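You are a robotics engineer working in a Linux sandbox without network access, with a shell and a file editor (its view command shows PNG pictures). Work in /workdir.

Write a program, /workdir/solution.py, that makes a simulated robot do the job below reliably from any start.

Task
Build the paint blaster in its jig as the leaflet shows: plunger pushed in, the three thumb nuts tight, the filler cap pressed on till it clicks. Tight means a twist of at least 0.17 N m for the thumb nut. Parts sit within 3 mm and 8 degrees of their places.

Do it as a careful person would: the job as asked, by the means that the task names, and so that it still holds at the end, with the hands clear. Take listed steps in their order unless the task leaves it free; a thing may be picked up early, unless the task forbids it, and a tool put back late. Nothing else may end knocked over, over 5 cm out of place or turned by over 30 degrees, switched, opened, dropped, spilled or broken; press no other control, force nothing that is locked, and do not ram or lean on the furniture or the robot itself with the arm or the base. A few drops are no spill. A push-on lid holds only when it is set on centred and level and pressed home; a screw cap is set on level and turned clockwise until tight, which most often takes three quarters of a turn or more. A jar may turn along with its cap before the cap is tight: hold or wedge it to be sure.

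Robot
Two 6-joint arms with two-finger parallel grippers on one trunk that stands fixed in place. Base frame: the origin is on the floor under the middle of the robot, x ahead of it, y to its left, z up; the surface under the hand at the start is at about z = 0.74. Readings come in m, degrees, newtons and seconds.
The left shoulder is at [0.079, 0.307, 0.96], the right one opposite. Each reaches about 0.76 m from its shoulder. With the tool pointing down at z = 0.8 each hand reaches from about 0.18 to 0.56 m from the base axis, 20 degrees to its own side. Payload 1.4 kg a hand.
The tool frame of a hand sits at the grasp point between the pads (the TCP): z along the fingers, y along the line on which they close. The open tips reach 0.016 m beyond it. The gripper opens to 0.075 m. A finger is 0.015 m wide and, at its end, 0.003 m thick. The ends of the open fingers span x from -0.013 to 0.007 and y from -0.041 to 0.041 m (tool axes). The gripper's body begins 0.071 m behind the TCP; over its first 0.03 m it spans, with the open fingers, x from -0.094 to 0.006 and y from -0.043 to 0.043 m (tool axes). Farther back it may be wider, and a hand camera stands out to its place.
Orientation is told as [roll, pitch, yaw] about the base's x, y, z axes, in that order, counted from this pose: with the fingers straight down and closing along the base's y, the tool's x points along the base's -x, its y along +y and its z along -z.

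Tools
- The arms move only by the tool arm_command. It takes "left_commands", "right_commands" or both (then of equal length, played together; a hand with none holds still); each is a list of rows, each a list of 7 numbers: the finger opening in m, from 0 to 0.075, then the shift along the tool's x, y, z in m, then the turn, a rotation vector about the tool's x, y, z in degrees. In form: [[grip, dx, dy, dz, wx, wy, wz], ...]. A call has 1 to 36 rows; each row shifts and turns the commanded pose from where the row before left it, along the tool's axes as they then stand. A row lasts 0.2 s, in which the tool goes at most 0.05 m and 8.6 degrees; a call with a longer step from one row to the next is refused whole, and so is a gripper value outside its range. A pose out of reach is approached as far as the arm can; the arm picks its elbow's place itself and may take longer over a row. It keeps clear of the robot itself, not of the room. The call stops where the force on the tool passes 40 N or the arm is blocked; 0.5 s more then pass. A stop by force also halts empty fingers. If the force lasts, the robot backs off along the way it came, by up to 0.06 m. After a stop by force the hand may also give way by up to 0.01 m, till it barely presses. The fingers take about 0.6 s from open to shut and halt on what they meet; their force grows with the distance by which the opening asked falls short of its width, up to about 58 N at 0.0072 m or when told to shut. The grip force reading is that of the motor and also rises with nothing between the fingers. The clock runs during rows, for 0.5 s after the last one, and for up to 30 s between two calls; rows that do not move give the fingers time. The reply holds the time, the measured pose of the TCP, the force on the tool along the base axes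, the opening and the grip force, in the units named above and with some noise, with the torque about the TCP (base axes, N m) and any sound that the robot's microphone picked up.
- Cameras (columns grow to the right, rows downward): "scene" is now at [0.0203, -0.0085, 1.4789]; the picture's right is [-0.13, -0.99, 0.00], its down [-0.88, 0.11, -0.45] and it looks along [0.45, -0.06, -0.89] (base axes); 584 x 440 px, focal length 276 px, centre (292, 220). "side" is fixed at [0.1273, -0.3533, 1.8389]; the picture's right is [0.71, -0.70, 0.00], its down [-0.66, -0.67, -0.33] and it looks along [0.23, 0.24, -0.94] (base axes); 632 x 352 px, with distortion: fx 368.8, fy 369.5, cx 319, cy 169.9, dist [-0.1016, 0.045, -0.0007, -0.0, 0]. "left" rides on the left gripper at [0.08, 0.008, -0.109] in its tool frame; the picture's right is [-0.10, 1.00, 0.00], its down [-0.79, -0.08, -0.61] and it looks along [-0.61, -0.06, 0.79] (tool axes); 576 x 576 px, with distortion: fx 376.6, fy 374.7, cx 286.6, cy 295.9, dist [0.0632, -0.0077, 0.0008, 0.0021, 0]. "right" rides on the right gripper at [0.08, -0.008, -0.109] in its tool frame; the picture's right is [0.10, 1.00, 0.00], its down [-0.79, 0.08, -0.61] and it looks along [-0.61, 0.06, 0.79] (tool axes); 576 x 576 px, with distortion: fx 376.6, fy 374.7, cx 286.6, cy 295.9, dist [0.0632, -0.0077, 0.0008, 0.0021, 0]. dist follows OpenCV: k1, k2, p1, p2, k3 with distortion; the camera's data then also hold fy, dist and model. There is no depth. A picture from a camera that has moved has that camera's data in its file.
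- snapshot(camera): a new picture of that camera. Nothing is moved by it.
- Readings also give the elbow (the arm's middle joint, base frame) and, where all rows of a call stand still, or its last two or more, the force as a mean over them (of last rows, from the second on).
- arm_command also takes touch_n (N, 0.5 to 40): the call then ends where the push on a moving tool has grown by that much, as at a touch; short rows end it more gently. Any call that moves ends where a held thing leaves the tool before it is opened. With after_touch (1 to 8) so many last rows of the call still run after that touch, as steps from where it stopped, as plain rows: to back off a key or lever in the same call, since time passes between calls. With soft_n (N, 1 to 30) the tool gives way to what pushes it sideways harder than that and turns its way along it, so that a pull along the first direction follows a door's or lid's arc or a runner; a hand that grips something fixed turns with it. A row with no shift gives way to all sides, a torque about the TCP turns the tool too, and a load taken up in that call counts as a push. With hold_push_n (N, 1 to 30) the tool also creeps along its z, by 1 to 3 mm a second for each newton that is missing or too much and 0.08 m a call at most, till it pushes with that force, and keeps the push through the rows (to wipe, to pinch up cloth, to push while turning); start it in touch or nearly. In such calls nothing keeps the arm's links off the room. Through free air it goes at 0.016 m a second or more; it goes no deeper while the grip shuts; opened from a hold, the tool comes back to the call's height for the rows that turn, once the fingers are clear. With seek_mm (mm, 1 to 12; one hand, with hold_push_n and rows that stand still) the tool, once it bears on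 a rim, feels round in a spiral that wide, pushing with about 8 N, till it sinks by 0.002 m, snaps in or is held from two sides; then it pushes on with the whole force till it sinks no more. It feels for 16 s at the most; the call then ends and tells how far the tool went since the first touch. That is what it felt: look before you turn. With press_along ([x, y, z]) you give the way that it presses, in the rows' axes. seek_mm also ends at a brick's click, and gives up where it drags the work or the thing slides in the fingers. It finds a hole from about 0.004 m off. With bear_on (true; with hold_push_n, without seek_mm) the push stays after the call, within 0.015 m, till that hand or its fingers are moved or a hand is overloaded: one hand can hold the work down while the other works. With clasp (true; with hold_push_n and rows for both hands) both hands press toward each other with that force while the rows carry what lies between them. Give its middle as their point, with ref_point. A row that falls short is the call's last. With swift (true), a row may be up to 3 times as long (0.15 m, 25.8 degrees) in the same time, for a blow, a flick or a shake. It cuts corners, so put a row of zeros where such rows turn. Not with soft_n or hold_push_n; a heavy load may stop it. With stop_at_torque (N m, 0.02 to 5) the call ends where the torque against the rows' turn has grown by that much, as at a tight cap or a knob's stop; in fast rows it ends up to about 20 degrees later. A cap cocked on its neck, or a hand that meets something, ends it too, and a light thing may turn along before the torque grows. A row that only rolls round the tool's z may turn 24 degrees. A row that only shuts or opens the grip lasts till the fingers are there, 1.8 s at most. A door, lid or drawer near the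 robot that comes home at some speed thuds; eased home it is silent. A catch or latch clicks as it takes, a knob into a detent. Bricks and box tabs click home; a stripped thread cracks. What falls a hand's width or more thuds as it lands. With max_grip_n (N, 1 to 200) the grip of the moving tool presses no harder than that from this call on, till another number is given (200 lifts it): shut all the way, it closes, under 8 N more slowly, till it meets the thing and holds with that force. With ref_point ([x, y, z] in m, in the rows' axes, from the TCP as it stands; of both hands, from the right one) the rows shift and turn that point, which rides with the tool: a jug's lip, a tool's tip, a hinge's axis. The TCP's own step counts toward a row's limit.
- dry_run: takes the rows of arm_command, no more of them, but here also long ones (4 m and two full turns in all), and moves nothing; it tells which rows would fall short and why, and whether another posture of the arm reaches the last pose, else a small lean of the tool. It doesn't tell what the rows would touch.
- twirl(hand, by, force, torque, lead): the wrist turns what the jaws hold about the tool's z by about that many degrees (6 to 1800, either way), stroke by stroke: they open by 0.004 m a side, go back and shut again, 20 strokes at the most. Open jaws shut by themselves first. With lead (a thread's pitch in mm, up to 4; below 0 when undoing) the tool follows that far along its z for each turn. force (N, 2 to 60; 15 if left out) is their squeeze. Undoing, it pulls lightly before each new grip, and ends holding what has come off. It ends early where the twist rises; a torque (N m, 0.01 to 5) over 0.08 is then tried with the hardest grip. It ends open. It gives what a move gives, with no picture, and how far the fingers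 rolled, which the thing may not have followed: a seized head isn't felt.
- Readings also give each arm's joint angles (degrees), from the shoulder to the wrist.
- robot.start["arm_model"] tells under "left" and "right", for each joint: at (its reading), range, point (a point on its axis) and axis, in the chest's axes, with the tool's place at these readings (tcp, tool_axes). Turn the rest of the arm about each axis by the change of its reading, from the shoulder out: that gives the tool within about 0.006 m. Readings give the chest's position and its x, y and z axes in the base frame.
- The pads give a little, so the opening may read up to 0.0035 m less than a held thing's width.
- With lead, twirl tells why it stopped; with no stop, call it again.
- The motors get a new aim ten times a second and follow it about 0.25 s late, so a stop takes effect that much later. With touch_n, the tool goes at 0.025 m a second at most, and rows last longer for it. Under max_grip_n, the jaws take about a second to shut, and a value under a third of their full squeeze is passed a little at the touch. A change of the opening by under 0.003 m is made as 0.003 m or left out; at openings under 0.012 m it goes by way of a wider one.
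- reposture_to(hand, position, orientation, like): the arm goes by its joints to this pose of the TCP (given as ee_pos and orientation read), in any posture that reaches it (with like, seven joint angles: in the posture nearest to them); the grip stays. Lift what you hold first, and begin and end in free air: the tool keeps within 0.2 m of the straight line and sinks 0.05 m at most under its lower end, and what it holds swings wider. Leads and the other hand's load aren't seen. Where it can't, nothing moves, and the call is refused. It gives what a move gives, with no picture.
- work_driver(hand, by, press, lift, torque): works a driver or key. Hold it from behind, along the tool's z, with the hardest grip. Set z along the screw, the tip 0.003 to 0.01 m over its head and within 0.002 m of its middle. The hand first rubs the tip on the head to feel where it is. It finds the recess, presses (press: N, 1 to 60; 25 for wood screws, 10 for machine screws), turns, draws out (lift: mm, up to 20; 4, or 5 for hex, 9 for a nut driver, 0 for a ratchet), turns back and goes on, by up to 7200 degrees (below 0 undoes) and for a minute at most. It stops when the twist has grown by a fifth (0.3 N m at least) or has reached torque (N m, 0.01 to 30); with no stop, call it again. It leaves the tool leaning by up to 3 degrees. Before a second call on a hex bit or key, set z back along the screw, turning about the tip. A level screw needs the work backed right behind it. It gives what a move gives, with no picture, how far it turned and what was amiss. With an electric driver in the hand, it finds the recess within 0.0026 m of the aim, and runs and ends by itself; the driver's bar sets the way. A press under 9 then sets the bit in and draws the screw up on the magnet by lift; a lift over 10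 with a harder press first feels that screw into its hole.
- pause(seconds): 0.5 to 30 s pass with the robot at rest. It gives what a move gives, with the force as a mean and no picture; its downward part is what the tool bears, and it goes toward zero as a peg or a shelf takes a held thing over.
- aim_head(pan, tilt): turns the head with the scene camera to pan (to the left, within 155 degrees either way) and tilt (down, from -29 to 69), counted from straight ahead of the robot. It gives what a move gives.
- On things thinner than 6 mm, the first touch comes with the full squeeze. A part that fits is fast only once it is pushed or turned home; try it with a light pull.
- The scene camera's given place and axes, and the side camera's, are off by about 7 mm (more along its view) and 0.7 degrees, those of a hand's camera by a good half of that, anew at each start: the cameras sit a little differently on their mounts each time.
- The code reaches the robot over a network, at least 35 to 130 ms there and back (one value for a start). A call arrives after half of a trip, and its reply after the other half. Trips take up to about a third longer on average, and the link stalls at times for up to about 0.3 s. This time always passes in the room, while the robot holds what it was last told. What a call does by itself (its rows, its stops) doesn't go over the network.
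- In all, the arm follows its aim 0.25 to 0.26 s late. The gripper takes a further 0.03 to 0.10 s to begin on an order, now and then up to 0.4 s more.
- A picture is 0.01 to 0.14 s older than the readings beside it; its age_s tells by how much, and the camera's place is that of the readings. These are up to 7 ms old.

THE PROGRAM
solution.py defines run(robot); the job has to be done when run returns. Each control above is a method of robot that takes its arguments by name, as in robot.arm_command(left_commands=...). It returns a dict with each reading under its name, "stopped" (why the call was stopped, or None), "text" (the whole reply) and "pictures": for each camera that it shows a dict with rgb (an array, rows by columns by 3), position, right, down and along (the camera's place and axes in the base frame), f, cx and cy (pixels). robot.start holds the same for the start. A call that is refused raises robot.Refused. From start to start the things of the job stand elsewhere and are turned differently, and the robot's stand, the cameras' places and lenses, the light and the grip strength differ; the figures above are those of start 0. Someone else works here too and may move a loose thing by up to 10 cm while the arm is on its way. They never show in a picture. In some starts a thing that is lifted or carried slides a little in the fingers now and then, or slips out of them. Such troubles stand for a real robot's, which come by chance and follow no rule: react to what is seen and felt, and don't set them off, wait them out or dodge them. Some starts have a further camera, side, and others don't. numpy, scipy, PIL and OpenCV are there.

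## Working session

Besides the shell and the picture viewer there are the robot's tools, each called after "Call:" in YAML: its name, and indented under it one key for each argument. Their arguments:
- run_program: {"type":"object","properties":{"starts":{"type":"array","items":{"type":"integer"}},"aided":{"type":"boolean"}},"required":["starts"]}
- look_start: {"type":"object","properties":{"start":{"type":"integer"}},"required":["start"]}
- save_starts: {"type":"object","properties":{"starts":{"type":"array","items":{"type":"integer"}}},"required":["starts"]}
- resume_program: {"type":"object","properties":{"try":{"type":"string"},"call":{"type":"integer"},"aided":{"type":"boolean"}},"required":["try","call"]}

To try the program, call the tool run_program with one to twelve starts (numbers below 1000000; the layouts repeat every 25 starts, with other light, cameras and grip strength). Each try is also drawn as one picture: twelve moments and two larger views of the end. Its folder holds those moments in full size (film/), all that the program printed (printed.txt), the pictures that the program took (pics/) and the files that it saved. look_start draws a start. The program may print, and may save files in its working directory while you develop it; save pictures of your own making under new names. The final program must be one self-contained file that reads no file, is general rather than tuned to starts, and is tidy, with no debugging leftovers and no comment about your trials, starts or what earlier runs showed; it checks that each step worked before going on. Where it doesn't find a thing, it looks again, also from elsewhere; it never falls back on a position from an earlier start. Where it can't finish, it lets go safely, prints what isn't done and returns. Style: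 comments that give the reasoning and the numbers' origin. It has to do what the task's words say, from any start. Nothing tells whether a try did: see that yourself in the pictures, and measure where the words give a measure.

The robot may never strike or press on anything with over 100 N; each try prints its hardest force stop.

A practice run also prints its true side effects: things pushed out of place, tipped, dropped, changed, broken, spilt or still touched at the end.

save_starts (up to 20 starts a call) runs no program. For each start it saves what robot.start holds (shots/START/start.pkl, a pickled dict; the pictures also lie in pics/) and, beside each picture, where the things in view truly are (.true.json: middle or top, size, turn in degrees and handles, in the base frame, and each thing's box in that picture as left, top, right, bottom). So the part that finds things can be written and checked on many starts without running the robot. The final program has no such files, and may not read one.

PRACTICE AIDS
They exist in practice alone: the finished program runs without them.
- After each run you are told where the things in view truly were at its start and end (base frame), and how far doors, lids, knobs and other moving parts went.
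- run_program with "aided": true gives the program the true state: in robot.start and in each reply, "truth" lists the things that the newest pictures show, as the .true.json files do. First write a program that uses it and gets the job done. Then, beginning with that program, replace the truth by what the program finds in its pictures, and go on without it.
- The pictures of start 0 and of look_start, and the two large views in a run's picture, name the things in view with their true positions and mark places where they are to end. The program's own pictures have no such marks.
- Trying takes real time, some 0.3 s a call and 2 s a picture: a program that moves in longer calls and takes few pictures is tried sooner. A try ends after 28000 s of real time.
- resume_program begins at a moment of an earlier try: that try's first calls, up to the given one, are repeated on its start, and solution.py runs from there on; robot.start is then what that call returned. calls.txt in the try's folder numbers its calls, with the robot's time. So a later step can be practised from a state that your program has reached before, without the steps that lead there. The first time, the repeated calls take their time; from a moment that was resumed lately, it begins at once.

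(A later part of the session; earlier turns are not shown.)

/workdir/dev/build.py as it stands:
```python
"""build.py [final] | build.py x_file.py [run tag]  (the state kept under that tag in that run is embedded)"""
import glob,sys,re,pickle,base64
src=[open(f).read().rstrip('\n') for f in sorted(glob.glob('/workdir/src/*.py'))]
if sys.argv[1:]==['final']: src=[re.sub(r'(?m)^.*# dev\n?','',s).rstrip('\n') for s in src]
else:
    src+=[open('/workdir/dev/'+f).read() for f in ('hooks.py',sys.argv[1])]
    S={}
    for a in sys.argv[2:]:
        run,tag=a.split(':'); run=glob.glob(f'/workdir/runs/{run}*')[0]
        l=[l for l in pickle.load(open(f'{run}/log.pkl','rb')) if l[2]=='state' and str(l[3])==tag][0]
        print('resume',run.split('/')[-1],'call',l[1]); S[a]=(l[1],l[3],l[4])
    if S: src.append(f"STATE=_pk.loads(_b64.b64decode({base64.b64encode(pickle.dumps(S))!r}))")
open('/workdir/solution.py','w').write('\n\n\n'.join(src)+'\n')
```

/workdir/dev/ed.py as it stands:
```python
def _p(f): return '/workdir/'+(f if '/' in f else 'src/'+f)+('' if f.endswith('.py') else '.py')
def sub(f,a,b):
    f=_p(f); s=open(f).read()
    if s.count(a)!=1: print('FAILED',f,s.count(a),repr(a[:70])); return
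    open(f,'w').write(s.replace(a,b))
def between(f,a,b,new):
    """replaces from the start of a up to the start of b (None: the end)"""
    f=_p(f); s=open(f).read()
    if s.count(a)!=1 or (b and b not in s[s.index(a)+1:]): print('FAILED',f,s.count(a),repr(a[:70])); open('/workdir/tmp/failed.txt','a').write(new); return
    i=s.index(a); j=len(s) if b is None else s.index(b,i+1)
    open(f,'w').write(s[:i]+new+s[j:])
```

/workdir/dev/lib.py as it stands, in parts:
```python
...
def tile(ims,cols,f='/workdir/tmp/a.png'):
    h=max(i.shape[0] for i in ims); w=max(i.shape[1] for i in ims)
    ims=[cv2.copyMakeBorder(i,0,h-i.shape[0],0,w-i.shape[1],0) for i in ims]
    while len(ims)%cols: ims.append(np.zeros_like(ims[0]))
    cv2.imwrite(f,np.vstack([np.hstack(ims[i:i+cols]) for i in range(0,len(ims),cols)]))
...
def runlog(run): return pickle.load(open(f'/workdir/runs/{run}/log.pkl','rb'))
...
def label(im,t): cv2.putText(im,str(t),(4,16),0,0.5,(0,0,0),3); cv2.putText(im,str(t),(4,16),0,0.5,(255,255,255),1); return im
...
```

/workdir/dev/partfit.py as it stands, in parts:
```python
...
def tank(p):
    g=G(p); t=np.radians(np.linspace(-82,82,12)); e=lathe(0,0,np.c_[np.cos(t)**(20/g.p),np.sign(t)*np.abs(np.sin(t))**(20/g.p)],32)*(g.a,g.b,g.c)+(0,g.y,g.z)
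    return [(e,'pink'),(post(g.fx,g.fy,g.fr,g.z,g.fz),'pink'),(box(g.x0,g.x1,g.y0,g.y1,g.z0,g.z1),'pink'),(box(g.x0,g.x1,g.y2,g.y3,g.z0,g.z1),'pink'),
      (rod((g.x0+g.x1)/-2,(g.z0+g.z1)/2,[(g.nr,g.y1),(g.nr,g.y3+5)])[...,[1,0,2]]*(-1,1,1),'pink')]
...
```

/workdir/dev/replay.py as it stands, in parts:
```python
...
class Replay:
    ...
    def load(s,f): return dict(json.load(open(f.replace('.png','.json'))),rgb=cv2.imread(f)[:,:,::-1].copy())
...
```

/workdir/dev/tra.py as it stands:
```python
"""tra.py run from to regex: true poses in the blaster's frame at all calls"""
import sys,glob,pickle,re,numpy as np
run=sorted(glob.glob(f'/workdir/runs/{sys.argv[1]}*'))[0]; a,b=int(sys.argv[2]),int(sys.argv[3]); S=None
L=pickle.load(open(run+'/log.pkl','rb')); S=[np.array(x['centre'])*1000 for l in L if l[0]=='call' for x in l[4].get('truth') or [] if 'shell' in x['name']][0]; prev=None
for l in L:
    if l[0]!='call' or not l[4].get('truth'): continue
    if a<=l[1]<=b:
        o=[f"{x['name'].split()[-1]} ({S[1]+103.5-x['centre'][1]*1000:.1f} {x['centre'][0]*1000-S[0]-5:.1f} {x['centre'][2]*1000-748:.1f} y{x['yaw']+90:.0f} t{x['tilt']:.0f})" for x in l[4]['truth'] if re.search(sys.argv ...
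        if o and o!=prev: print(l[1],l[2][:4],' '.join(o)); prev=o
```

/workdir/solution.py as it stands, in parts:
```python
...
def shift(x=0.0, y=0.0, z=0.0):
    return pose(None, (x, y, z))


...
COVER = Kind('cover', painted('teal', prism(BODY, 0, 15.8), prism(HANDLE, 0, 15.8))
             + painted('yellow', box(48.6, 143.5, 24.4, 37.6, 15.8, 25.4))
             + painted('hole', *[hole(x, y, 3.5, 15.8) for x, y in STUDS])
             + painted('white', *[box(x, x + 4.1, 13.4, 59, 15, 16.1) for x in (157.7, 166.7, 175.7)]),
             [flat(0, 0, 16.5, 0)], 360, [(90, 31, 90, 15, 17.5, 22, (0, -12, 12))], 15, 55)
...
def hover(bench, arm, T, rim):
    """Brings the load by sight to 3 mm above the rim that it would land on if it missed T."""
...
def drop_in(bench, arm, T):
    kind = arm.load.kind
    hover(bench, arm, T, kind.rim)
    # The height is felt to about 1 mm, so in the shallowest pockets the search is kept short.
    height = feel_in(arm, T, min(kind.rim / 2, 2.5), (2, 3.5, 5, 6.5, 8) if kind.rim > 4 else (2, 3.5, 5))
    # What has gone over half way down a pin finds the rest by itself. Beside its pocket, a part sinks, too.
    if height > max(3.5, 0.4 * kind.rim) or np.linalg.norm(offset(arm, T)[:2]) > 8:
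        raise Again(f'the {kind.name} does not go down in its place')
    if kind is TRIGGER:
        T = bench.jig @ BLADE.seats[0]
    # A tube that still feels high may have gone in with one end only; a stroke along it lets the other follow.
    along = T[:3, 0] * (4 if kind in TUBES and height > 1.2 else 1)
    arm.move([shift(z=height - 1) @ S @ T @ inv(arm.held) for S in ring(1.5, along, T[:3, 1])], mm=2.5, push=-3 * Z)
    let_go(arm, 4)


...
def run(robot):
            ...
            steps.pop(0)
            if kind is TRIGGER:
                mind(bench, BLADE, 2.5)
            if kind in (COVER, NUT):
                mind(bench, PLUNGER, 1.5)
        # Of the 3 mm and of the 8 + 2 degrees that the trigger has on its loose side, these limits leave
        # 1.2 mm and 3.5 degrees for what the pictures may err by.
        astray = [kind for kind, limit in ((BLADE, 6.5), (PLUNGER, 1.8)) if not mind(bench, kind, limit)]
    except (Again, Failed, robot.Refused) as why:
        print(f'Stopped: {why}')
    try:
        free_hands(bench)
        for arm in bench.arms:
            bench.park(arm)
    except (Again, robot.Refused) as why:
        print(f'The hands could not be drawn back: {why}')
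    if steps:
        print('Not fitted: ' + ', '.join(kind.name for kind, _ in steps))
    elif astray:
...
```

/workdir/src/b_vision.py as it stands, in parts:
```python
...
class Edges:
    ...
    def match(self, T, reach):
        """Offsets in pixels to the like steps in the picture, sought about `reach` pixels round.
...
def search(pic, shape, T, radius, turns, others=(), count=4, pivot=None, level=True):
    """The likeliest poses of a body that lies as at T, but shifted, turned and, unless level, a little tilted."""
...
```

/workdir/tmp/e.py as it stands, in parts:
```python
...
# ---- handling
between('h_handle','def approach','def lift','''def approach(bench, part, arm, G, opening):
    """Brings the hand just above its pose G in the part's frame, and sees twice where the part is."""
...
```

View /workdir/runs/032_start211/film.png

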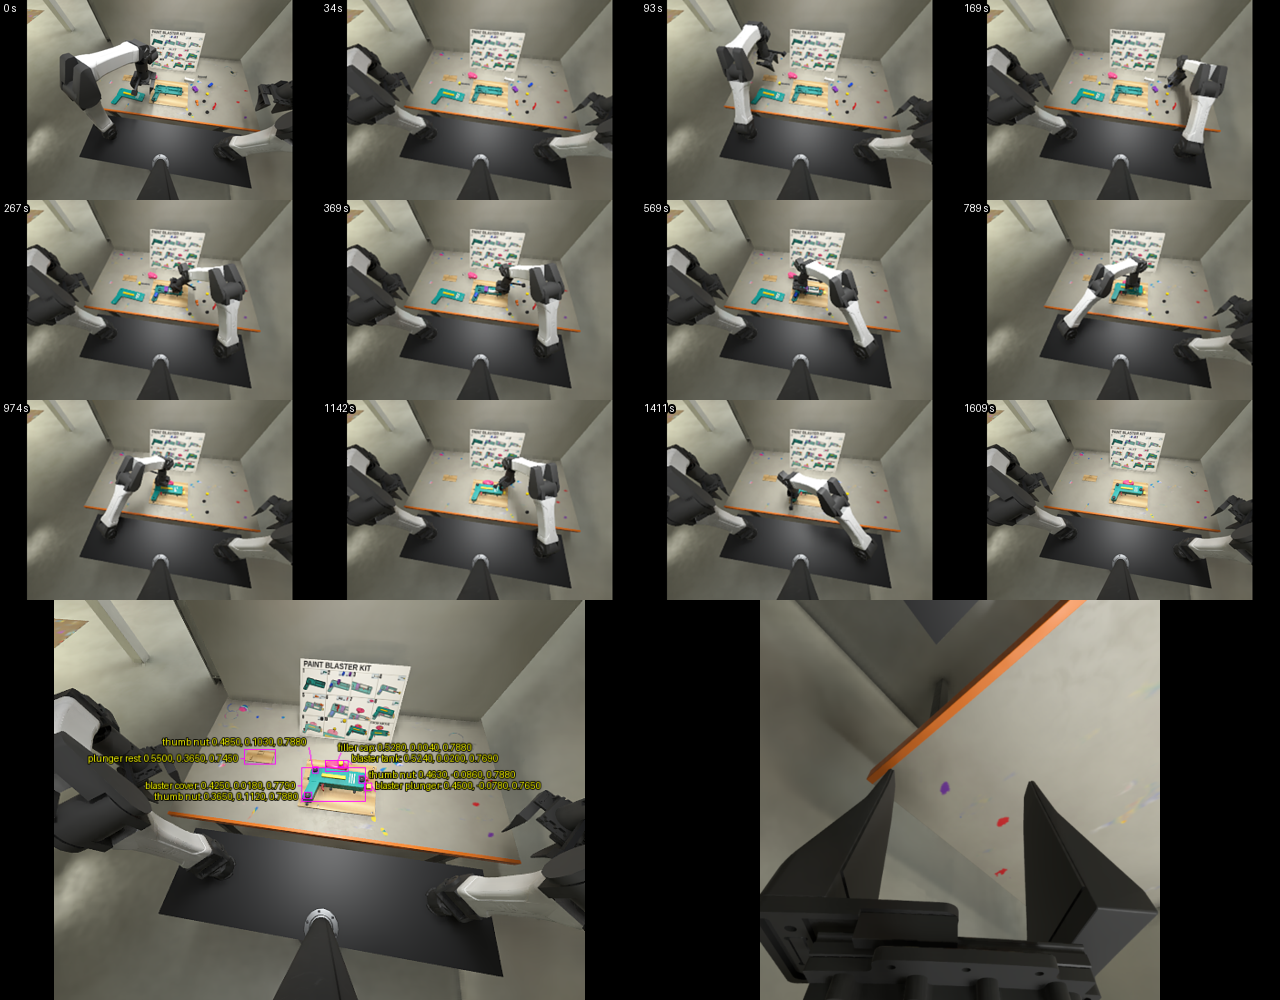

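```bash
cd /workdir/dev; cat > endcheck.py <<'E'
"""endcheck.py: errors of the true end poses (typed in from run replies, mm) against the places"""
import numpy as np,sys
PLACE={'cyl':(152.1,20.5,17),'plu':(197.5,20.5,17),'val':(91.4,34.9,15),'bar':(147.3,51.5,17),'noz':(214.3,51.5,17),'tri':(58.7,4,17),'spr':(37.9,30,17),'air':(17,-31.2,16),'tan':(100.4,93.3,21),'cov':(103.5,-5.3,31),'cap':(116,98.5,40)}
NUTS=[(16.8,54.1,40),(206.2,34.1,40),(8.8,-66.2,40)]
def check(tag,S,txt):
    o=[]; w=(0,0)
    for item in txt.split(';'):
        n,*v=item.split(); x,y,z,yaw=map(float,v); p=np.array([S[1]+103.5-y,x-S[0]-5,z-748])
        d=min(np.linalg.norm(p-q) for q in NUTS) if n=='nut' else np.linalg.norm(p-PLACE[n])
        per=180 if n in('bar','spr','air') else 360
        a=0 if n in('nut','cap') else (yaw+90+13*(n=='air')+per/2)%per-per/2
        o.append(f'{n} {d:.1f}/{a:.0f}'); w=max(w[0],d),max(w[1],abs(a))
    print(tag,f'worst {w[0]:.1f} mm {w[1]:.0f} deg |',' '.join(o))
E
./R <<'E'
from endcheck import *
check(202,(475,-34),'cyl 500 -81 765 -90;plu 500 -126 765 -91;val 515 -21 763 -91;bar 531 -76 765 90;noz 531 -143 765 -90;tri 485 13 765 -91;spr 511 33 765 -91;air 450 54 764 -103;tan 574 -31 769 -91;cov 476 -33 779 -91;cap 578 -46 788 0;nut 535 53 788 0;nut 415 62 788 0;nut 513 -136 788 0')
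check(203,(475,117),'cyl 501 68 765 -90;plu 501 22 765 -91;val 515 128 763 -90;bar 532 72 765 90;noz 532 6 765 -90;tri 485 162 765 -95;spr 511 182 765 90;air 450 203 764 77;tan 574 119 769 -91;cov 476 117 779 -90;cap 579 104 788 0;nut 535 202 788 0;nut 415 211 788 0;nut 513 14 788 0')
check(201,(375,-84),'cyl 400 -133 765 -90;plu 400 -180 765 -90;val 415 -72 763 -90;bar 432 -128 765 -91;noz 431 -195 765 -90;tri 385 -38 765 -93;spr 411 -19 765 -91;air 349 3 764 -103;tan 474 -81 769 -90;cov 376 -84 779 -90;cap 479 -96 788 0;nut 413 -186 788 0;nut 435 2 788 0;nut 315 11 788 0')
check(210,(375,67),'cyl 400 18 765 -90;plu 401 -29 765 -89;val 415 78 763 -90;bar 431 23 765 -90;noz 431 -44 765 -90;tri 385 112 765 -92;spr 411 132 765 -90;air 350 154 764 -103;tan 474 69 769 -91;cov 376 67 779 -90;cap 479 54 788 0;nut 435 153 788 0;nut 315 162 788 0;nut 413 -36 788 0')
check(213,(375,66),'cyl 401 18 765 -91;plu 400 -28 765 -90;val 415 78 763 -91;bar 431 22 765 -90;noz 432 -44 765 -90;tri 384 112 765 -91;spr 411 132 765 -90;air 350 153 764 77;tan 473 69 769 -91;cov 375 66 779 -90;cap 478 54 788 0;nut 314 161 788 0;nut 413 -36 788 0;nut 434 153 788 0')
check(211,(425,17),'cyl 451 -31 765 -90;plu 450 -78 765 -90;val 465 29 763 -90;bar 481 -27 765 90;noz 481 -93 765 -90;tri 435 63 765 -90;air 399 104 764 77;tan 524 20 769 -91;cov 425 18 779 -90;cap 528 4 788 0;nut 485 103 788 0;nut 365 112 788 0;nut 463 -86 788 0')
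check(219,(425,117),'cyl 451 69 765 -90;plu 451 24 765 -90;val 464 129 763 -90;bar 481 74 765 -90;noz 482 7 765 -89;tri 434 163 765 -92;spr 460 183 765 90;air 399 204 764 77;tan 523 121 769 -90;cov 425 117 779 -90;cap 528 106 788 0;nut 484 204 788 0;nut 364 212 788 0;nut 464 15 788 0')
check(222,(475,117),'cyl 501 67 765 -90;plu 501 21 765 -90;val 515 128 763 -90;bar 532 73 765 -90;noz 532 6 765 -90;tri 485 162 765 -90;air 450 203 764 77;tan 574 119 769 -91;cov 476 116 779 -90;cap 579 104 788 0;nut 514 14 788 0;nut 415 211 788 0;nut 535 203 788 0')
E
./R <<'E'
from lib import *
for run in ('032_start211','032_start222'):
    fs=sorted(glob.glob(f'/workdir/runs/{run}/pics/*.png'),key=lambda f:int(f.split('/')[-1].split('_')[0]))
    print(run,len(fs))
ims=[]
for run,rng in (('032_start211',range(86,122,3)),('032_start222',range(116,164,4))):
    fs=sorted(glob.glob(f'/workdir/runs/{run}/pics/*.png'),key=lambda f:int(f.split('/')[-1].split('_')[0]))
    for i in rng: ims.append(label(cv2.resize(cv2.imread(fs[i])[::-1,::-1],(288,288)),run[-3:]+' '+str(i)))
tile(ims,6)
E
```

```text
202 worst 2.4 mm 1 deg | cyl 1.7/0 plu 2.1/-1 val 0.9/-1 bar 1.9/0 noz 1.9/0 tri 2.4/-1 spr 1.7/-1 air 1.9/0 tan 0.7/-1 cov 1.6/-1 cap 0.7/0 nut 0.9/0 nut 1.8/0 nut 1.3/0
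203 worst 1.9 mm 5 deg | cyl 0.6/0 plu 1.1/-1 val 1.1/0 bar 1.3/0 noz 0.5/0 tri 1.0/-5 spr 1.2/0 air 1.3/0 tan 1.3/-1 cov 1.3/0 cap 0.7/0 nut 1.9/0 nut 1.4/0 nut 1.1/0
201 worst 2.1 mm 3 deg | cyl 0.6/0 plu 2.1/0 val 0.1/0 bar 0.5/-1 noz 0.5/0 tri 1.6/-3 spr 1.2/-1 air 0.5/0 tan 0.7/0 cov 1.3/0 cap 0.7/0 nut 1.3/0 nut 1.1/0 nut 1.2/0
210 worst 2.1 mm 2 deg | cyl 0.6/0 plu 2.1/1 val 1.1/0 bar 0.5/0 noz 0.5/0 tri 1.0/-2 spr 1.2/0 air 1.3/0 tan 1.3/-1 cov 1.3/0 cap 0.7/0 nut 1.1/0 nut 1.2/0 nut 1.1/0
213 worst 1.3 mm 1 deg | cyl 0.8/-1 plu 0.5/0 val 0.1/-1 bar 0.5/0 noz 0.9/0 tri 1.2/-1 spr 1.1/0 air 1.3/0 tan 0.3/-1 cov 0.3/0 cap 0.7/0 nut 0.4/0 nut 1.3/0 nut 0.3/0
211 worst 1.6 mm 1 deg | cyl 0.8/0 plu 1.1/0 val 0.1/0 bar 0.5/0 noz 0.9/0 tri 1.6/0 air 0.5/0 tan 0.7/-1 cov 1.0/0 cap 0.7/0 nut 1.1/0 nut 1.2/0 nut 1.1/0
219 worst 1.6 mm 2 deg | cyl 0.8/0 plu 1.1/0 val 0.9/0 bar 0.9/0 noz 0.9/1 tri 1.2/-2 spr 0.4/0 air 0.5/0 tan 0.9/0 cov 0.3/0 cap 1.6/0 nut 0.3/0 nut 0.4/0 nut 0.7/0
222 worst 2.1 mm 1 deg | cyl 1.5/0 plu 2.1/0 val 1.1/0 bar 0.5/0 noz 0.5/0 tri 1.0/0 air 1.3/0 tan 1.3/-1 cov 1.6/0 cap 0.7/0 nut 0.3/0 nut 1.4/0 nut 1.1/0
032_start211 151
032_start222 192
```

View /workdir/tmp/a.png

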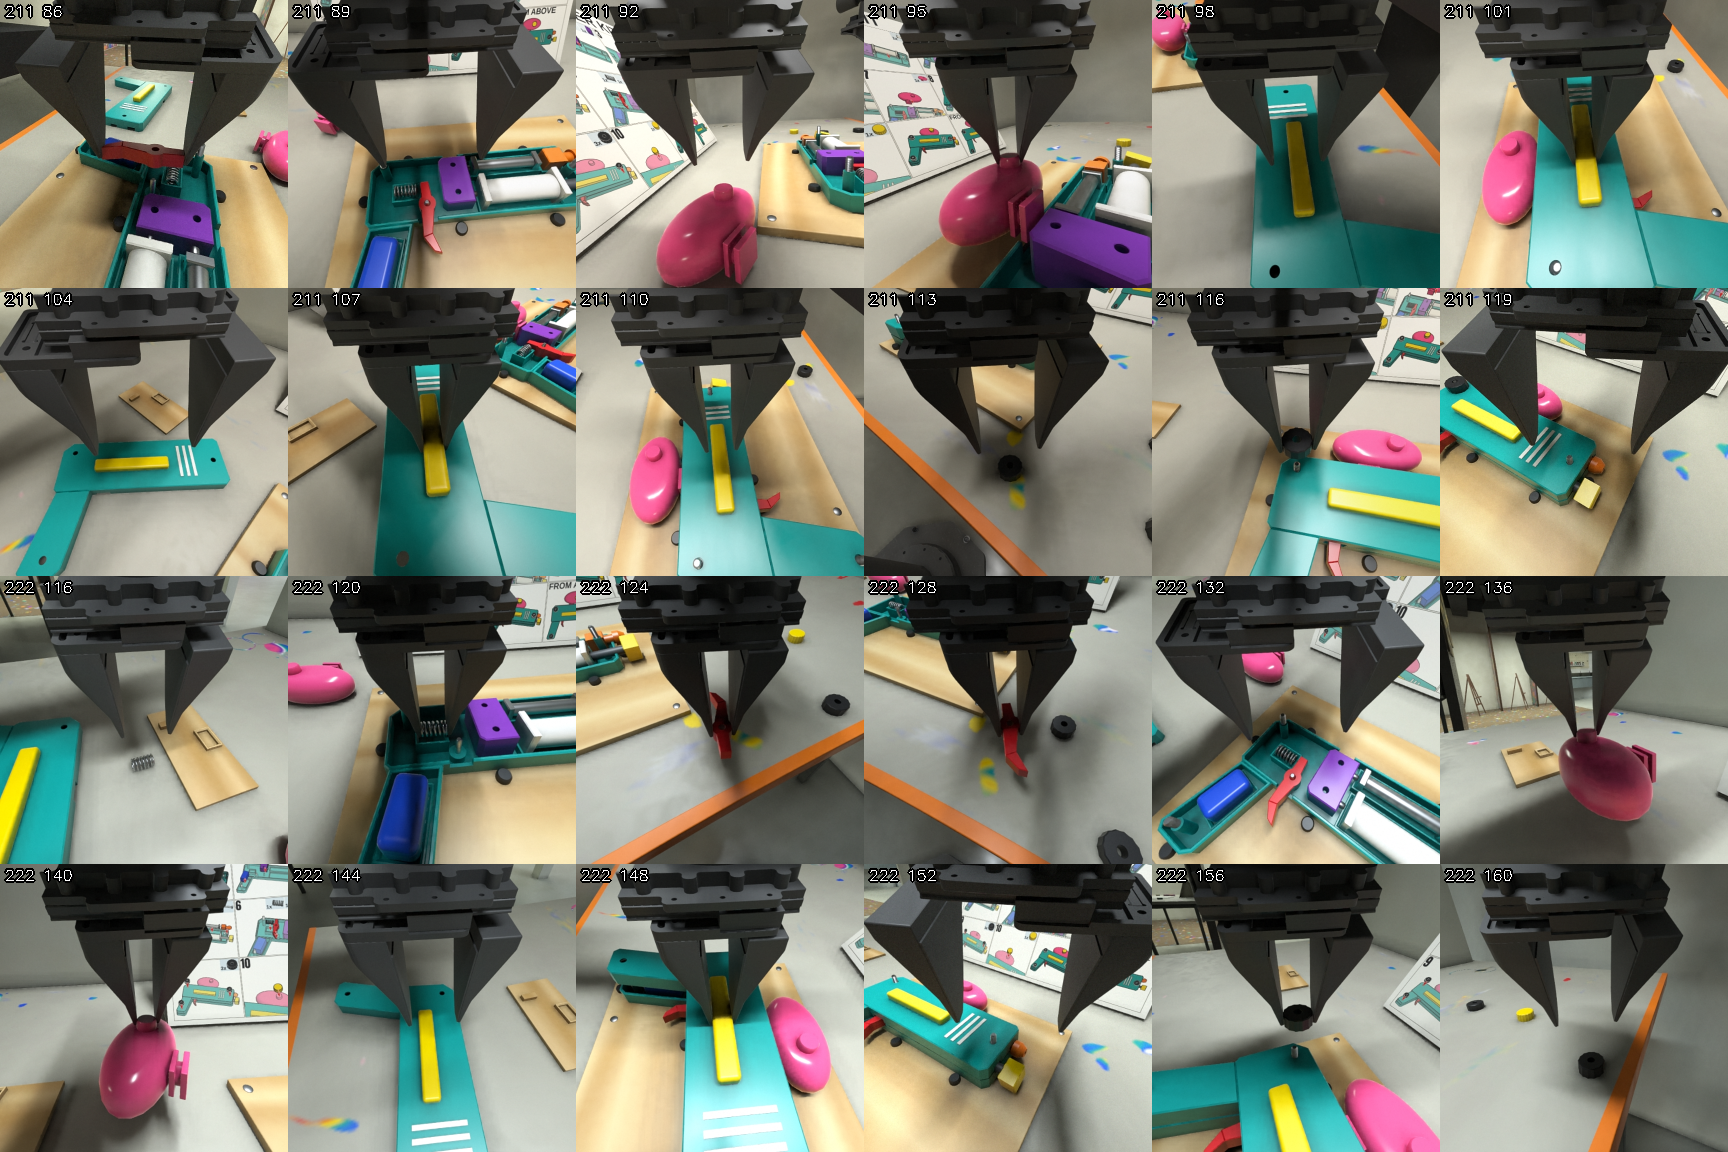

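```bash
cd /workdir/dev; ./R <<'E'
from lib import *
import os,re
for d in sorted(glob.glob('/workdir/runs/0[23]*_start*')):
    run=d.split('/')[-1]
    if int(run[:3])<27 or not os.path.exists(d+'/log.pkl'): continue
    L=runlog(run); S=[(l[1],l[3]) for l in L if l[0]!='call' and l[2]=='say']
    on=False; seq=[]; c0=None
    for c,s in S:
        if s.startswith('PLAN'): on=s.startswith('PLAN cover') and s.endswith('True')
        if on and (m:=re.match(r'(down|ring)(?: \[[\d., ]*\])? \[(\S+) (\S+) (\S+) \S+ \S+ \S+\] ',s)):
            seq.append(m[1][0]+'%.0f'%float(m[4])); c0=c0 or c
        if on and s.startswith('AGAIN'): seq.append('AGAIN')
    if not c0: continue
    T=[(l[1],x) for l in L if l[0]=='call' for x in l[4].get('truth') or []]
    Sh=[np.array(x['centre'])*1000 for c,x in T if 'shell' in x['name']][0]
    def at(n):
        x=[x for c,x in T if c<=c0 and n in x['name']][-1]
        return '(%.1f %.1f %.0f y%.0f t%.0f)'%(Sh[1]+103.5-x['centre'][1]*1000,x['centre'][0]*1000-Sh[0]-5,x['centre'][2]*1000-748,x['yaw']+90,x['tilt'])
    print(run[1:3],run[9:],' '.join(seq),'| tank',at('tank'),'cover',at('cover'))
    runlog.cache_clear()
E
python tra.py 031_start154 376 420 'tank|cover' | cut -c1-130 | head -40
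```

```text
27 118 d15 d14 r14 d14 r6 d1 | tank (99.5 93.0 21 y1 t0) cover (100.5 -3.0 45 y0 t0)
27 119 d14 d14 r14 d14 r8 d4 d4 r3 d3 r4 d4 r4 d4 AGAIN d11 d6 d6 r5 d5 r6 d5 r5 d5 r5 d6 r5 d6 AGAIN d14 r13 d13 r13 d13 r5 d3 d3 r2 | tank (100.5 93.0 21 y0 t0) cover (103.5 -4.0 41 y0 t1)
27 120 d12 d7 d3 d2 | tank (99.5 94.0 21 y-1 t0) cover (102.5 -5.0 43 y0 t1)
27 121 d14 d13 r13 d12 r13 d13 r6 d2 | tank (99.5 93.0 21 y0 t0) cover (103.5 -4.0 42 y0 t1)
27 122 d12 d11 r11 d11 r10 d10 r10 d10 r11 d11 r5 d2 | tank (99.5 93.0 21 y0 t0) cover (103.5 -5.0 42 y0 t0)
27 129 d12 d11 r12 d11 r6 d4 d3 r2 | tank (98.5 94.0 21 y0 t0) cover (102.5 -4.0 43 y0 t0)
27 136 d7 d5 d2 d2 | tank (99.5 93.0 21 y0 t0) cover (104.5 -5.0 35 y0 t1)
28 130 d10 d4 d2 | tank (100.5 94.0 21 y1 t0) cover (104.5 -4.0 39 y0 t0)
28 131 d13 d6 d3 d3 r1 | tank (99.5 93.0 21 y-1 t0) cover (102.5 -5.0 42 y0 t0)
28 132 d14 d14 r13 d13 r4 d-0 | tank (100.5 93.0 21 y-1 t0) cover (101.5 -1.0 45 y0 t0)
28 133 d6 d2 | tank (99.5 94.0 21 y0 t0) cover (102.5 -4.0 35 y0 t1)
28 134 d12 d11 r10 d7 d3 d3 r2 | tank (98.5 94.0 21 y1 t0) cover (102.5 -4.0 43 y0 t0)
28 137 d11 d4 d2 | tank (98.5 94.0 21 y1 t0) cover (103.5 -5.0 40 y0 t1)
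29 139 d16 d12 d11 r1 | tank (98.5 94.0 21 y1 t0) cover (102.5 -3.0 47 y0 t0)
29 140 d12 d5 d1 | tank (100.5 93.0 21 y0 t0) cover (103.5 -6.0 41 y0 t1)
29 141 d11 d1 | tank (99.5 93.0 21 y0 t0) cover (101.5 -5.0 42 y0 t1)
29 142 d10 d4 d1 | tank (101.5 94.0 21 y0 t0) cover (103.5 -5.0 41 y0 t1)
29 160 d12 d12 r12 d12 r6 d4 d3 r1 | tank (98.5 93.0 21 y0 t0) cover (102.5 -4.0 42 y0 t0)
29 163 AGAIN d11 d10 r10 d10 r9 d9 r4 d0 | tank (98.5 93.0 21 y-1 t0) cover (102.5 -4.0 42 y0 t0)
30 145 d10 d3 d1 | tank (99.5 93.0 21 y0 t0) cover (102.5 -5.0 40 y0 t1)
30 146 d7 d2 | tank (100.5 93.0 21 y0 t0) cover (103.5 -5.0 36 y0 t1)
30 147 d7 d2 | tank (99.5 93.0 21 y0 t0) cover (103.5 -6.0 36 y0 t0)
30 148 d12 d12 r12 d12 r12 d12 r3 d0 | tank (101.5 93.0 21 y-1 t1) cover (103.5 -5.0 42 y0 t0)
30 149 d6 d0 | tank (99.5 93.0 21 y0 t0) cover (102.5 -6.0 36 y0 t1)
30 185 d16 d16 r16 d15 r15 d15 r15 d15 r15 d16 r10 d5 d5 AGAIN d13 d12 r12 d12 r12 d12 r12 d12 r5 d1 | tank (99.5 93.0 21 y-1 t1) cover (104.5 -5.0 41 y0 t1)
30 188 d9 d2 | tank (98.5 93.0 21 y0 t0) cover (102.5 -5.0 38 y0 t1)
30 193 AGAIN d11 d11 r6 d3 d3 r1 | tank (99.5 93.0 21 y1 t1) cover (102.5 -5.0 41 y0 t0)
31 150 d16 d15 r15 d14 r7 d4 d4 r1 | tank (100.5 93.0 21 y-2 t0) cover (99.5 -3.0 45 y0 t1)
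31 151 d12 d12 r13 d13 r12 d12 r13 d13 r13 d13 r5 d2 | tank (100.5 93.0 21 y1 t1) cover (102.5 -5.0 42 y0 t0)
31 152 d15 d15 r12 d11 r11 d12 r3 d1 | tank (98.5 94.0 21 y1 t0) cover (100.5 -4.0 44 y0 t0)
31 154 d13 d12 r12 d11 r12 d12 r12 d12 r12 d11 r12 d11 AGAIN d12 d2 | tank (98.5 93.0 21 y1 t0) cover (101.5 -4.0 43 y0 t0)
31 155 d14 d13 r14 d13 r14 d14 r6 d4 d2 | tank (98.5 94.0 21 y2 t0) cover (103.5 -4.0 43 y0 t1)
31 156 d9 d4 d1 | tank (99.5 93.0 21 y0 t0) cover (102.5 -5.0 38 y0 t0)
31 157 d14 d14 r14 d13 r3 d1 | tank (101.5 94.0 21 y-1 t0) cover (102.5 -1.0 45 y0 t0)
376 arm_ tank (98.5 93.0 21.0 y1 t0) cover (100.5 -6.0 68.0 y0 t2)
378 arm_ tank (98.5 93.0 21.0 y1 t0) cover (100.5 -5.0 45.0 y0 t0)
380 arm_ tank (98.5 93.0 21.0 y1 t0) cover (101.5 -4.0 43.0 y0 t0)
381 arm_ tank (98.5 93.0 21.0 y1 t0) cover (102.5 -4.0 42.0 y0 t0)
382 arm_ tank (98.5 93.0 21.0 y0 t1) cover (101.5 -4.0 41.0 y0 t0)
383 arm_ tank (98.5 94.0 21.0 y0 t1) cover (101.5 -4.0 41.0 y0 t0)
384 arm_ tank (98.5 94.0 21.0 y0 t1) cover (102.5 -4.0 41.0 y0 t0)
385 arm_ tank (98.5 94.0 21.0 y0 t0) cover (102.5 -4.0 41.0 y0 t0)
386 arm_ tank (97.5 94.0 22.0 y1 t2) cover (101.5 -4.0 41.0 y0 t0)
388 arm_ tank (97.5 94.0 23.0 y1 t4) cover (101.5 -5.0 41.0 y0 t0)
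389 arm_ tank (97.5 94.0 23.0 y1 t5) cover (101.5 -5.0 41.0 y0 t0)
390 arm_ tank (98.5 94.0 22.0 y1 t3) cover (101.5 -4.0 41.0 y0 t0)
392 arm_ tank (98.5 94.0 21.0 y1 t0) cover (101.5 -5.0 75.0 y0 t0)
393 arm_ tank (98.5 94.0 21.0 y1 t0) cover (-142.5 -12.0 24.0 y30 t0)
395 arm_ tank (98.5 94.0 21.0 y1 t0) cover (-141.5 -13.0 7.0 y30 t1)
396 arm_ tank (98.5 94.0 21.0 y1 t0) cover (-141.5 -12.0 8.0 y30 t1)
397 arm_ tank (98.5 94.0 21.0 y1 t0) cover (-141.5 -12.0 6.0 y30 t0)
410 arm_ tank (98.5 94.0 21.0 y1 t0) cover (-141.5 -15.0 34.0 y30 t0)
412 arm_ tank (98.5 94.0 21.0 y1 t0) cover (99.5 -4.0 65.0 y0 t1)
414 arm_ tank (98.5 94.0 21.0 y1 t0) cover (101.5 -5.0 46.0 y0 t1)
416 arm_ tank (98.5 94.0 21.0 y1 t0) cover (101.5 -4.0 42.0 y0 t0)
417 arm_ tank (98.5 94.0 21.0 y1 t0) cover (101.5 -5.0 32.0 y0 t0)
418 arm_ tank (98.5 94.0 21.0 y1 t0) cover (102.5 -4.0 31.0 y0 t0)
```

```bash
cd /workdir/runs; for d in 031_* 032_*; do echo $d $(stat -c '%y' $d/film.png | cut -c1-19); done; cd ../dev; cat x_keep.py x_try.py | head -60
```

```text
031_start150 1970-01-01 00:00:00
031_start151 1970-01-01 00:00:00
031_start152 1970-01-01 00:00:00
031_start153 1970-01-01 00:00:00
031_start154 1970-01-01 00:00:00
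031_start155 1970-01-01 00:00:00
031_start156 1970-01-01 00:00:00
031_start157 1970-01-01 00:00:00
032_start201 1970-01-01 00:00:00
032_start202 1970-01-01 00:00:00
032_start203 1970-01-01 00:00:00
032_start210 1970-01-01 00:00:00
032_start211 1970-01-01 00:00:00
032_start213 1970-01-01 00:00:00
032_start219 1970-01-01 00:00:00
032_start222 1970-01-01 00:00:00
def run(robot):
    robot=Log(robot)
    try:
        b=Bench(robot)
        for a in b.arms: b.park(a)
        a=b.arms[0]; a.move(a.facing(0,330,950))
        n=0
        for y in (0,150,300,450):
          for lean in (0,25,-24):
            for psi in (-105,-70,-35,0,35,70,105):
                xs=np.arange(400,90,-10.)
                P=np.array([tool_at((x,y,755),a.bearing((250,y))+psi,lean) for x in xs])
                q=inverse(shift(*-a.foot)@P); ok=np.minimum(q-LOWEST,HIGHEST-q).min(-1)>-3
                if ok.sum()<3: continue
                P=P[ok]; path=[a.aim,shift(z=150)@P[0],*P]
                rows=[[0.04,*(s[:3]/1000).tolist(),*np.degrees(s[3:]).tolist()] for s in [untwist(inv(A)@B) for A,B in zip(path,path[1:])]]
                try: r=robot.dry_run(left_commands=rows); t=r['text']
                except robot.Refused as e: t='REFUSED '+str(e)
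                note('dry',y,lean,psi,P,t)
                if n<3: print(t)
                n+=1
    finally: save()
def begin(robot):
    if STATE:
        here=np.r_[robot.start['left_ee_pos'],robot.start['right_ee_pos']]*1000
        n,tag,s=min(STATE.values(),key=lambda v:np.abs(np.r_[v[2]['arms'][0]['read'][:3,3],v[2]['arms'][1]['read'][:3,3]]-here).max())
        CUR['n']=n; return restore(robot,s),tag
    b=Bench(robot)
    for a in b.arms: b.park(a)
    b.find_jig()
    t=CUR['truth']+[x for x in robot.start['truth'] if not any(y['name']==x['name'] and np.abs(np.subtract(x['centre'],y['centre'])).max()<.004 for y in CUR['truth'])]
    parts_from_truth(b,t)
    for a in b.arms:
        for d,t in ((400,0),(280,70),(280,-70),(260,0)):
            T=b.view_of(a,apply(b.jig,(105,0,0)),d,[t+k for k in (0,-20,20,-40,40,-70,70)])
            if T is not None:
                try: b.travel(a,T); b.look(a)
                except Again as e: print('survey',e)
        b.park(a)
    return b,0
def run(robot):
    robot=Log(robot)
    try:
        b,i0=begin(robot); i0=10 if i0==14 else i0
        for i,k in enumerate(ORDER):
            if i<i0 or i not in STEPS: continue
            keep_state(b,i)
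            seat=b.jig@k.seats[ORDER[:i].count(k)]
            p=next((p for p in b.parts if p.kind is k and not p.seated),None)
            try: install(b,p,seat)
            except (Again,Failed,AttributeError) as e:
                say('FAILED',k.name,repr(e)); print('FAILED',k.name,repr(e))
                for a in b.arms:
                    if a.tool[2,3]<900: a.load=None; a.fingers(a.width+10); a.move(shift(z=40)@a.tool)
        keep_state(b,14)
        for a in b.arms: b.park(a)
    finally: save()
STEPS=[11]
```

```bash
cd /workdir/dev; python tra.py 031_start151 380 440 'tank|cover|shell' | cut -c1-150 | grep -n "cover (10[0-9]" | head -20; W=120 ./P 031_start151 380 440 'PLAN|off|down|ring|push' | grep -A16 "PLAN cover"; python tra.py 030_start148 330 440 'tank|cover|shell' | cut -c1-150 | grep "cover (10[0-9]" | head -12; cat tra.py
```

```text
4:385 arm_ tank (100.5 93.0 21.0 y1 t0) cover (102.5 -6.0 44.0 y0 t1) shell (103.5 -6.0 23.0 y0 t0)
5:387 arm_ tank (100.5 93.0 21.0 y1 t1) cover (102.5 -5.0 42.0 y0 t0) shell (103.5 -5.0 23.0 y0 t0)
6:389 arm_ tank (99.5 93.0 22.0 y1 t4) cover (102.5 -5.0 41.0 y0 t1) shell (103.5 -5.0 23.0 y0 t0)
7:390 arm_ tank (99.5 93.0 22.0 y1 t3) cover (102.5 -5.0 41.0 y0 t1) shell (103.5 -5.0 23.0 y0 t0)
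8:391 arm_ tank (99.5 94.0 23.0 y1 t4) cover (101.5 -4.0 41.0 y0 t1) shell (102.5 -5.0 23.0 y0 t0)
9:392 arm_ tank (99.5 94.0 23.0 y1 t4) cover (102.5 -4.0 41.0 y0 t1) shell (102.5 -5.0 23.0 y0 t0)
10:393 arm_ tank (98.5 94.0 23.0 y1 t5) cover (101.5 -5.0 41.0 y0 t1) shell (102.5 -5.0 23.0 y0 t0)
11:394 arm_ tank (98.5 94.0 23.0 y1 t5) cover (101.5 -4.0 41.0 y0 t1) shell (102.5 -4.0 23.0 y0 t0)
12:395 arm_ tank (98.5 94.0 23.0 y1 t5) cover (101.5 -5.0 41.0 y0 t1) shell (102.5 -4.0 23.0 y0 t0)
13:397 arm_ tank (98.5 94.0 21.0 y0 t0) cover (101.5 -5.0 33.0 y0 t1) shell (102.5 -5.0 23.0 y0 t0)
14:398 arm_ tank (98.5 94.0 21.0 y0 t0) cover (103.5 -4.0 31.0 y0 t0) shell (102.5 -5.0 23.0 y0 t0)
15:399 arm_ tank (99.5 94.0 21.0 y0 t0) cover (102.5 -4.0 31.0 y0 t0) shell (102.5 -4.0 23.0 y0 t0)
16:400 arm_ tank (98.5 94.0 21.0 y0 t0) cover (103.5 -4.0 32.0 y0 t0) shell (102.5 -4.0 23.0 y0 t0)
17:401 arm_ tank (98.5 94.0 21.0 y0 t0) cover (102.5 -4.0 31.0 y0 t0) shell (102.5 -4.0 23.0 y0 t0)
18:404 arm_ tank (98.5 94.0 21.0 y0 t0) cover (102.5 -4.0 31.0 y0 t0)
19:405 arm_ tank (98.5 94.0 21.0 y0 t0) cover (102.5 -4.0 31.0 y0 t0) shell (102.5 -4.0 23.0 y0 t0)
20:422 arm_ tank (98.5 94.0 21.0 y0 t0) cover (102.5 -4.0 31.0 y0 t0) shell (102.5 -5.0 23.0 y0 t0)
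21:423 arm_ tank (98.5 94.0 21.0 y0 t0) cover (103.5 -4.0 31.0 y0 t0) shell (103.5 -5.0 23.0 y0 t0)
22:424 arm_ tank (99.5 93.0 21.0 y0 t0) cover (103.5 -5.0 31.0 y0 t0) shell (103.5 -5.0 23.0 y0 t0)
23:425 arm_ tank (99.5 94.0 21.0 y0 t0) cover (102.5 -4.0 31.0 y0 t0) shell (103.5 -5.0 23.0 y0 t0)
413 arm_ tank (101.5 93.0 21.0 y-1 t0) cover (100.5 -6.0 67.0 y0 t1) shell (104.5 -6.0 23.0 y0 t0)
414 snap tank (101.5 93.0 21.0 y-1 t0) cover (100.5 -7.0 66.0 y0 t1) shell (104.5 -6.0 23.0 y0 t0)
415 arm_ tank (101.5 93.0 21.0 y-1 t0) cover (102.5 -5.0 44.0 y0 t1) shell (104.5 -6.0 23.0 y0 t0)
417 arm_ tank (101.5 93.0 21.0 y-1 t1) cover (103.5 -5.0 42.0 y0 t0) shell (104.5 -5.0 23.0 y0 t0)
418 arm_ tank (101.5 93.0 21.0 y-1 t1) cover (104.5 -4.0 42.0 y0 t0) shell (104.5 -5.0 23.0 y0 t0)
419 arm_ tank (101.5 93.0 21.0 y-1 t1) cover (103.5 -4.0 41.0 y0 t0) shell (103.5 -5.0 23.0 y0 t0)
420 arm_ tank (101.5 94.0 21.0 y-1 t1) cover (103.5 -4.0 41.0 y0 t0) shell (103.5 -5.0 23.0 y0 t0)
421 arm_ tank (101.5 94.0 21.0 y-2 t1) cover (102.5 -4.0 41.0 y0 t0) shell (103.5 -5.0 23.0 y0 t0)
422 arm_ tank (101.5 94.0 21.0 y-2 t1) cover (103.5 -4.0 41.0 y0 t0) shell (103.5 -4.0 23.0 y0 t0)
423 arm_ tank (100.5 93.0 21.0 y0 t0) cover (102.5 -6.0 33.0 y0 t1) shell (103.5 -5.0 23.0 y0 t0)
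424 arm_ tank (100.5 94.0 21.0 y0 t0) cover (103.5 -4.0 31.0 y0 t0) shell (103.5 -5.0 23.0 y0 t0)
426 arm_ tank (100.5 94.0 21.0 y0 t0) cover (102.5 -4.0 31.0 y0 t0) shell (103.5 -5.0 23.0 y0 t0)
"""tra.py run from to regex: true poses in the blaster's frame at all calls"""
import sys,glob,pickle,re,numpy as np
run=sorted(glob.glob(f'/workdir/runs/{sys.argv[1]}*'))[0]; a,b=int(sys.argv[2]),int(sys.argv[3]); S=None
L=pickle.load(open(run+'/log.pkl','rb')); S=[np.array(x['centre'])*1000 for l in L if l[0]=='call' for x in l[4].get('truth') or [] if 'shell' in x['name']][0]; prev=None
for l in L:
    if l[0]!='call' or not l[4].get('truth'): continue
    if a<=l[1]<=b:
        o=[f"{x['name'].split()[-1]} ({S[1]+103.5-x['centre'][1]*1000:.1f} {x['centre'][0]*1000-S[0]-5:.1f} {x['centre'][2]*1000-748:.1f} y{x['yaw']+90:.0f} t{x['tilt']:.0f})" for x in l[4]['truth'] if re.search(sys.argv[4],x['name'])]
        if o and o!=prev: print(l[1],l[2][:4],' '.join(o)); prev=o
```

```bash
cd /workdir/dev; ./R <<'E'
from lib import *
import os,re
n=0
N={'air chamber':'air chamber','valve block':'valve block','pump cylinder':'pump cylinder','nozzle':'nozzle','barrel':'blaster barrel','spring':'trigger spring','trigger':'blaster trigger','tank':'blaster tank','filler cap':'filler cap','thumb nut':'thumb nut','cover':'blaster cover','plunger':'blaster plunger'}
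for d in sorted(glob.glob('/workdir/runs/0[23]*_start*')):
    run=d.split('/')[-1]
    if int(run[:3])<24 or not os.path.exists(d+'/log.pkl'): continue
    L=runlog(run); n+=1
    T=[(l[1],x) for l in L if l[0]=='call' for x in l[4].get('truth') or []]
    if not T: continue
    Sh=[np.array(x['centre'])*1000 for c,x in T if 'shell' in x['name']][0]
    last=open(d+'/printed.txt').read().strip().split('\n')
    ok=any('is built' in s for s in last)
    for l in L:
        if l[0]!='call' and l[2]=='say' and l[3].startswith('AGAIN') and re.search('left the tool|slipped out',l[3]):
            k=next(k for k in N if l[3].startswith('AGAIN '+k)); c=l[1]
            f=lambda x:'(%.0f %.0f %.0f t%.0f)'%(Sh[1]+103.5-x['centre'][1]*1000,x['centre'][0]*1000-Sh[0]-5,x['centre'][2]*1000-748,x['tilt'])
            bef=[x for cc,x in T if cc<c and x['name']==N[k]]; aft=[x for cc,x in T if c<cc<c+12 and x['name']==N[k]]
            print(run[1:3],run[9:],c,k,f(bef[-1]) if bef and k!='thumb nut' else '','->',set(map(f,aft[-3:])) if k=='thumb nut' else f(aft[-1]) if aft else '?','built' if ok else 'NOT BUILT')
    runlog.cache_clear()
print(n)
E
```

```text
25 112 86 valve block (464 -49 5 t0) -> (460 -52 5 t0) NOT BUILT
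27 122 325 spring (-240 59 27 t0) -> (-240 61 -1 t1) NOT BUILT
27 122 588 thumb nut  -> {'(16 55 40 t0)', '(328 -129 -2 t0)', '(206 34 40 t0)'} NOT BUILT
28 135 365 tank (-4 -137 44 t0) -> (-646 -653 -730 t163) NOT BUILT
29 163 332 cover (-244 -89 32 t1) -> (-246 -74 6 t0) built
30 149 302 tank (316 88 34 t2) -> (306 68 13 t0) built
30 188 85 valve block (350 198 35 t0) -> (348 192 5 t0) built
31 152 77 valve block (524 -37 5 t0) -> (518 -34 5 t0) built
31 155 253 spring (-218 234 1 t0) -> (-218 233 -1 t1) built
56
```

```bash
cd /workdir/dev; ./R <<'E'
from lib import *
import os,re
rows=[];seated=[]
for d in sorted(glob.glob('/workdir/runs/0[23]*_start*')):
    run=d.split('/')[-1]
    if int(run[:3])<25 or not os.path.exists(d+'/log.pkl'): continue
    L=runlog(run); S=[(l[1],l[3]) for l in L if l[0]!='call' and l[2]=='say']
    T=[(l[1],x) for l in L if l[0]=='call' for x in l[4].get('truth') or []]
    if not T: continue
    def rel(c):
        a,b=([np.array(x['centre'])*1000 for cc,x in T if cc<=c and n in x['name']][-1] for n in('cover','shell'))
        return b[1]-a[1],a[0]-b[0]
    on=False; tries=[]
    for c,s in S:
        if s.startswith('PLAN'):
            on=s.startswith('PLAN cover') and s.endswith('True')
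            if on: tries.append([s.split()[2],None,0,None])
        if on and s.startswith('off'): tries[-1][3]=c
        if on and s.startswith('down') and tries[-1][1] is None: tries[-1][1]=c
        if on and s.startswith('ring') and float(re.search(r'\] \[(\S+) (\S+) (\S+)',s)[3])>8: tries[-1][2]+=1
        if on and s.startswith('push'): seated.append(rel(c+2))
    for arm,c,n,h in tries:
        if c: rows.append((*rel(h),*rel(c),n))
    runlog.cache_clear()
rows=np.array(rows); print(len(rows),'hover',rows[:,:2].mean(0),rows[:,:2].std(0),'first touch',rows[:,2:4].mean(0),rows[:,2:4].std(0),'seated',np.mean(seated,0),np.std(seated,0))
for k,name in ((0,'hover x'),(1,'hover y'),(2,'touch x'),(3,'touch y')):
    print(name,{int(v):(int((rows[:,k].round()==v).sum()),round(float(rows[rows[:,k].round()==v,4].mean()),1)) for v in np.unique(rows[:,k].round())})
E
```

```text
47 hover [-1.13  0.17] [1.62 1.15] first touch [-0.51  0.53] [0.9  1.13] seated [-0.16  0.37] [0.48 0.57]
hover x {-4: (4, 0.8), -3: (6, 1.3), -2: (8, 0.5), -1: (15, 1.3), 0: (5, 0.8), 1: (6, 1.2), 2: (3, 0.3)}
hover y {-2: (3, 0.0), -1: (9, 0.3), 0: (19, 1.5), 1: (11, 0.9), 2: (4, 0.8), 4: (1, 1.0)}
touch x {-3: (2, 1.0), -2: (3, 1.0), -1: (16, 1.0), 0: (22, 0.9), 1: (4, 1.2)}
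touch y {-1: (4, 0.0), 0: (26, 0.9), 1: (11, 1.6), 2: (2, 0.5), 3: (2, 0.5), 4: (2, 1.0)}
```

```bash
cd /workdir/dev; ./R <<'E'
from ed import *
sub('h_handle','''    kind = arm.load.kind
    hover(bench, arm, T, kind.rim)
''','''    kind = arm.load.kind
    if kind is COVER:
        # Its holes have a mm of play. On the tank's side of that, its wall lands on the tank's flange.
        T = T @ shift(y=-1)
    hover(bench, arm, T, kind.rim)
''')
sub('i_job','''    except (Again, Failed, robot.Refused) as why:
        print(f'Stopped: {why}')
''','''    except Exception as why:
        # Whatever has gone wrong, the hands still let go and draw back.
        print(f'Stopped: {why!r}')
''')
E
python build.py final; cd ..; sed -n 1,20p solution.py; tail -42 solution.py; grep -n -i "trial\|start [0-9]\|earlier\|run showed\|debug\|TODO" solution.py; python -c "import solution"; cp -r src bak/src_c14b; cp solution.py bak/final_c14b.py
```

```text
"""Builds the paint blaster in its jig, in the leaflet's order.

The arms' readings are off by up to a few cm at the finger tips, and the parts fit to about a mm. So
each arm learns its errors from pictures of the jig, the parts are found by laying models of their
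outlines over the hand cameras' pictures, and the last mm of each fit is felt for. Every step is
checked by sight, feel or sound, and what has moved, slipped or missed is sought and tried again.
"""
import collections
import contextlib
import functools
import itertools

import cv2
import numpy as np
from scipy.spatial.transform import Rotation

# ---------------------------------------------------------------------------------------------
# Geometry. All lengths are in mm and all poses are 4 x 4 matrices; only Arm talks in metres.
# ---------------------------------------------------------------------------------------------
X, Y, Z = np.eye(3)
    try:
        return trim(bench, bench.fitted(kind), limit)
    except Again as why:
        print(f'{kind.name}: {why}')
        return False


def run(robot):
    bench = Bench(robot)
    steps = [(kind, kind.seats[ORDER[:i].count(kind)]) for i, kind in enumerate(ORDER)]
    astray = [BLADE, PLUNGER]
    try:
        for arm in bench.arms:
            bench.park(arm)
        bench.find_jig()
        survey(bench, ORDER)
        while steps:
            kind, seat = steps[0]
            install(bench, kind, bench.jig @ seat)
            steps.pop(0)
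            if kind is TRIGGER:
                mind(bench, BLADE, 2.5)
            if kind in (COVER, NUT):
                mind(bench, PLUNGER, 1.5)
        # Of the 3 mm and of the 8 + 2 degrees that the trigger has on its loose side, these limits leave
        # 1.2 mm and 3.5 degrees for what the pictures may err by.
        astray = [kind for kind, limit in ((BLADE, 6.5), (PLUNGER, 1.8)) if not mind(bench, kind, limit)]
    except Exception as why:
        # Whatever has gone wrong, the hands still let go and draw back.
        print(f'Stopped: {why!r}')
    try:
        free_hands(bench)
        for arm in bench.arms:
            bench.park(arm)
    except (Again, robot.Refused) as why:
        print(f'The hands could not be drawn back: {why}')
    if steps:
        print('Not fitted: ' + ', '.join(kind.name for kind, _ in steps))
    elif astray:
        print('All parts are fitted, but these may not sit right: ' + ', '.join(kind.name for kind in astray))
    else:
        print('The blaster is built.')
```

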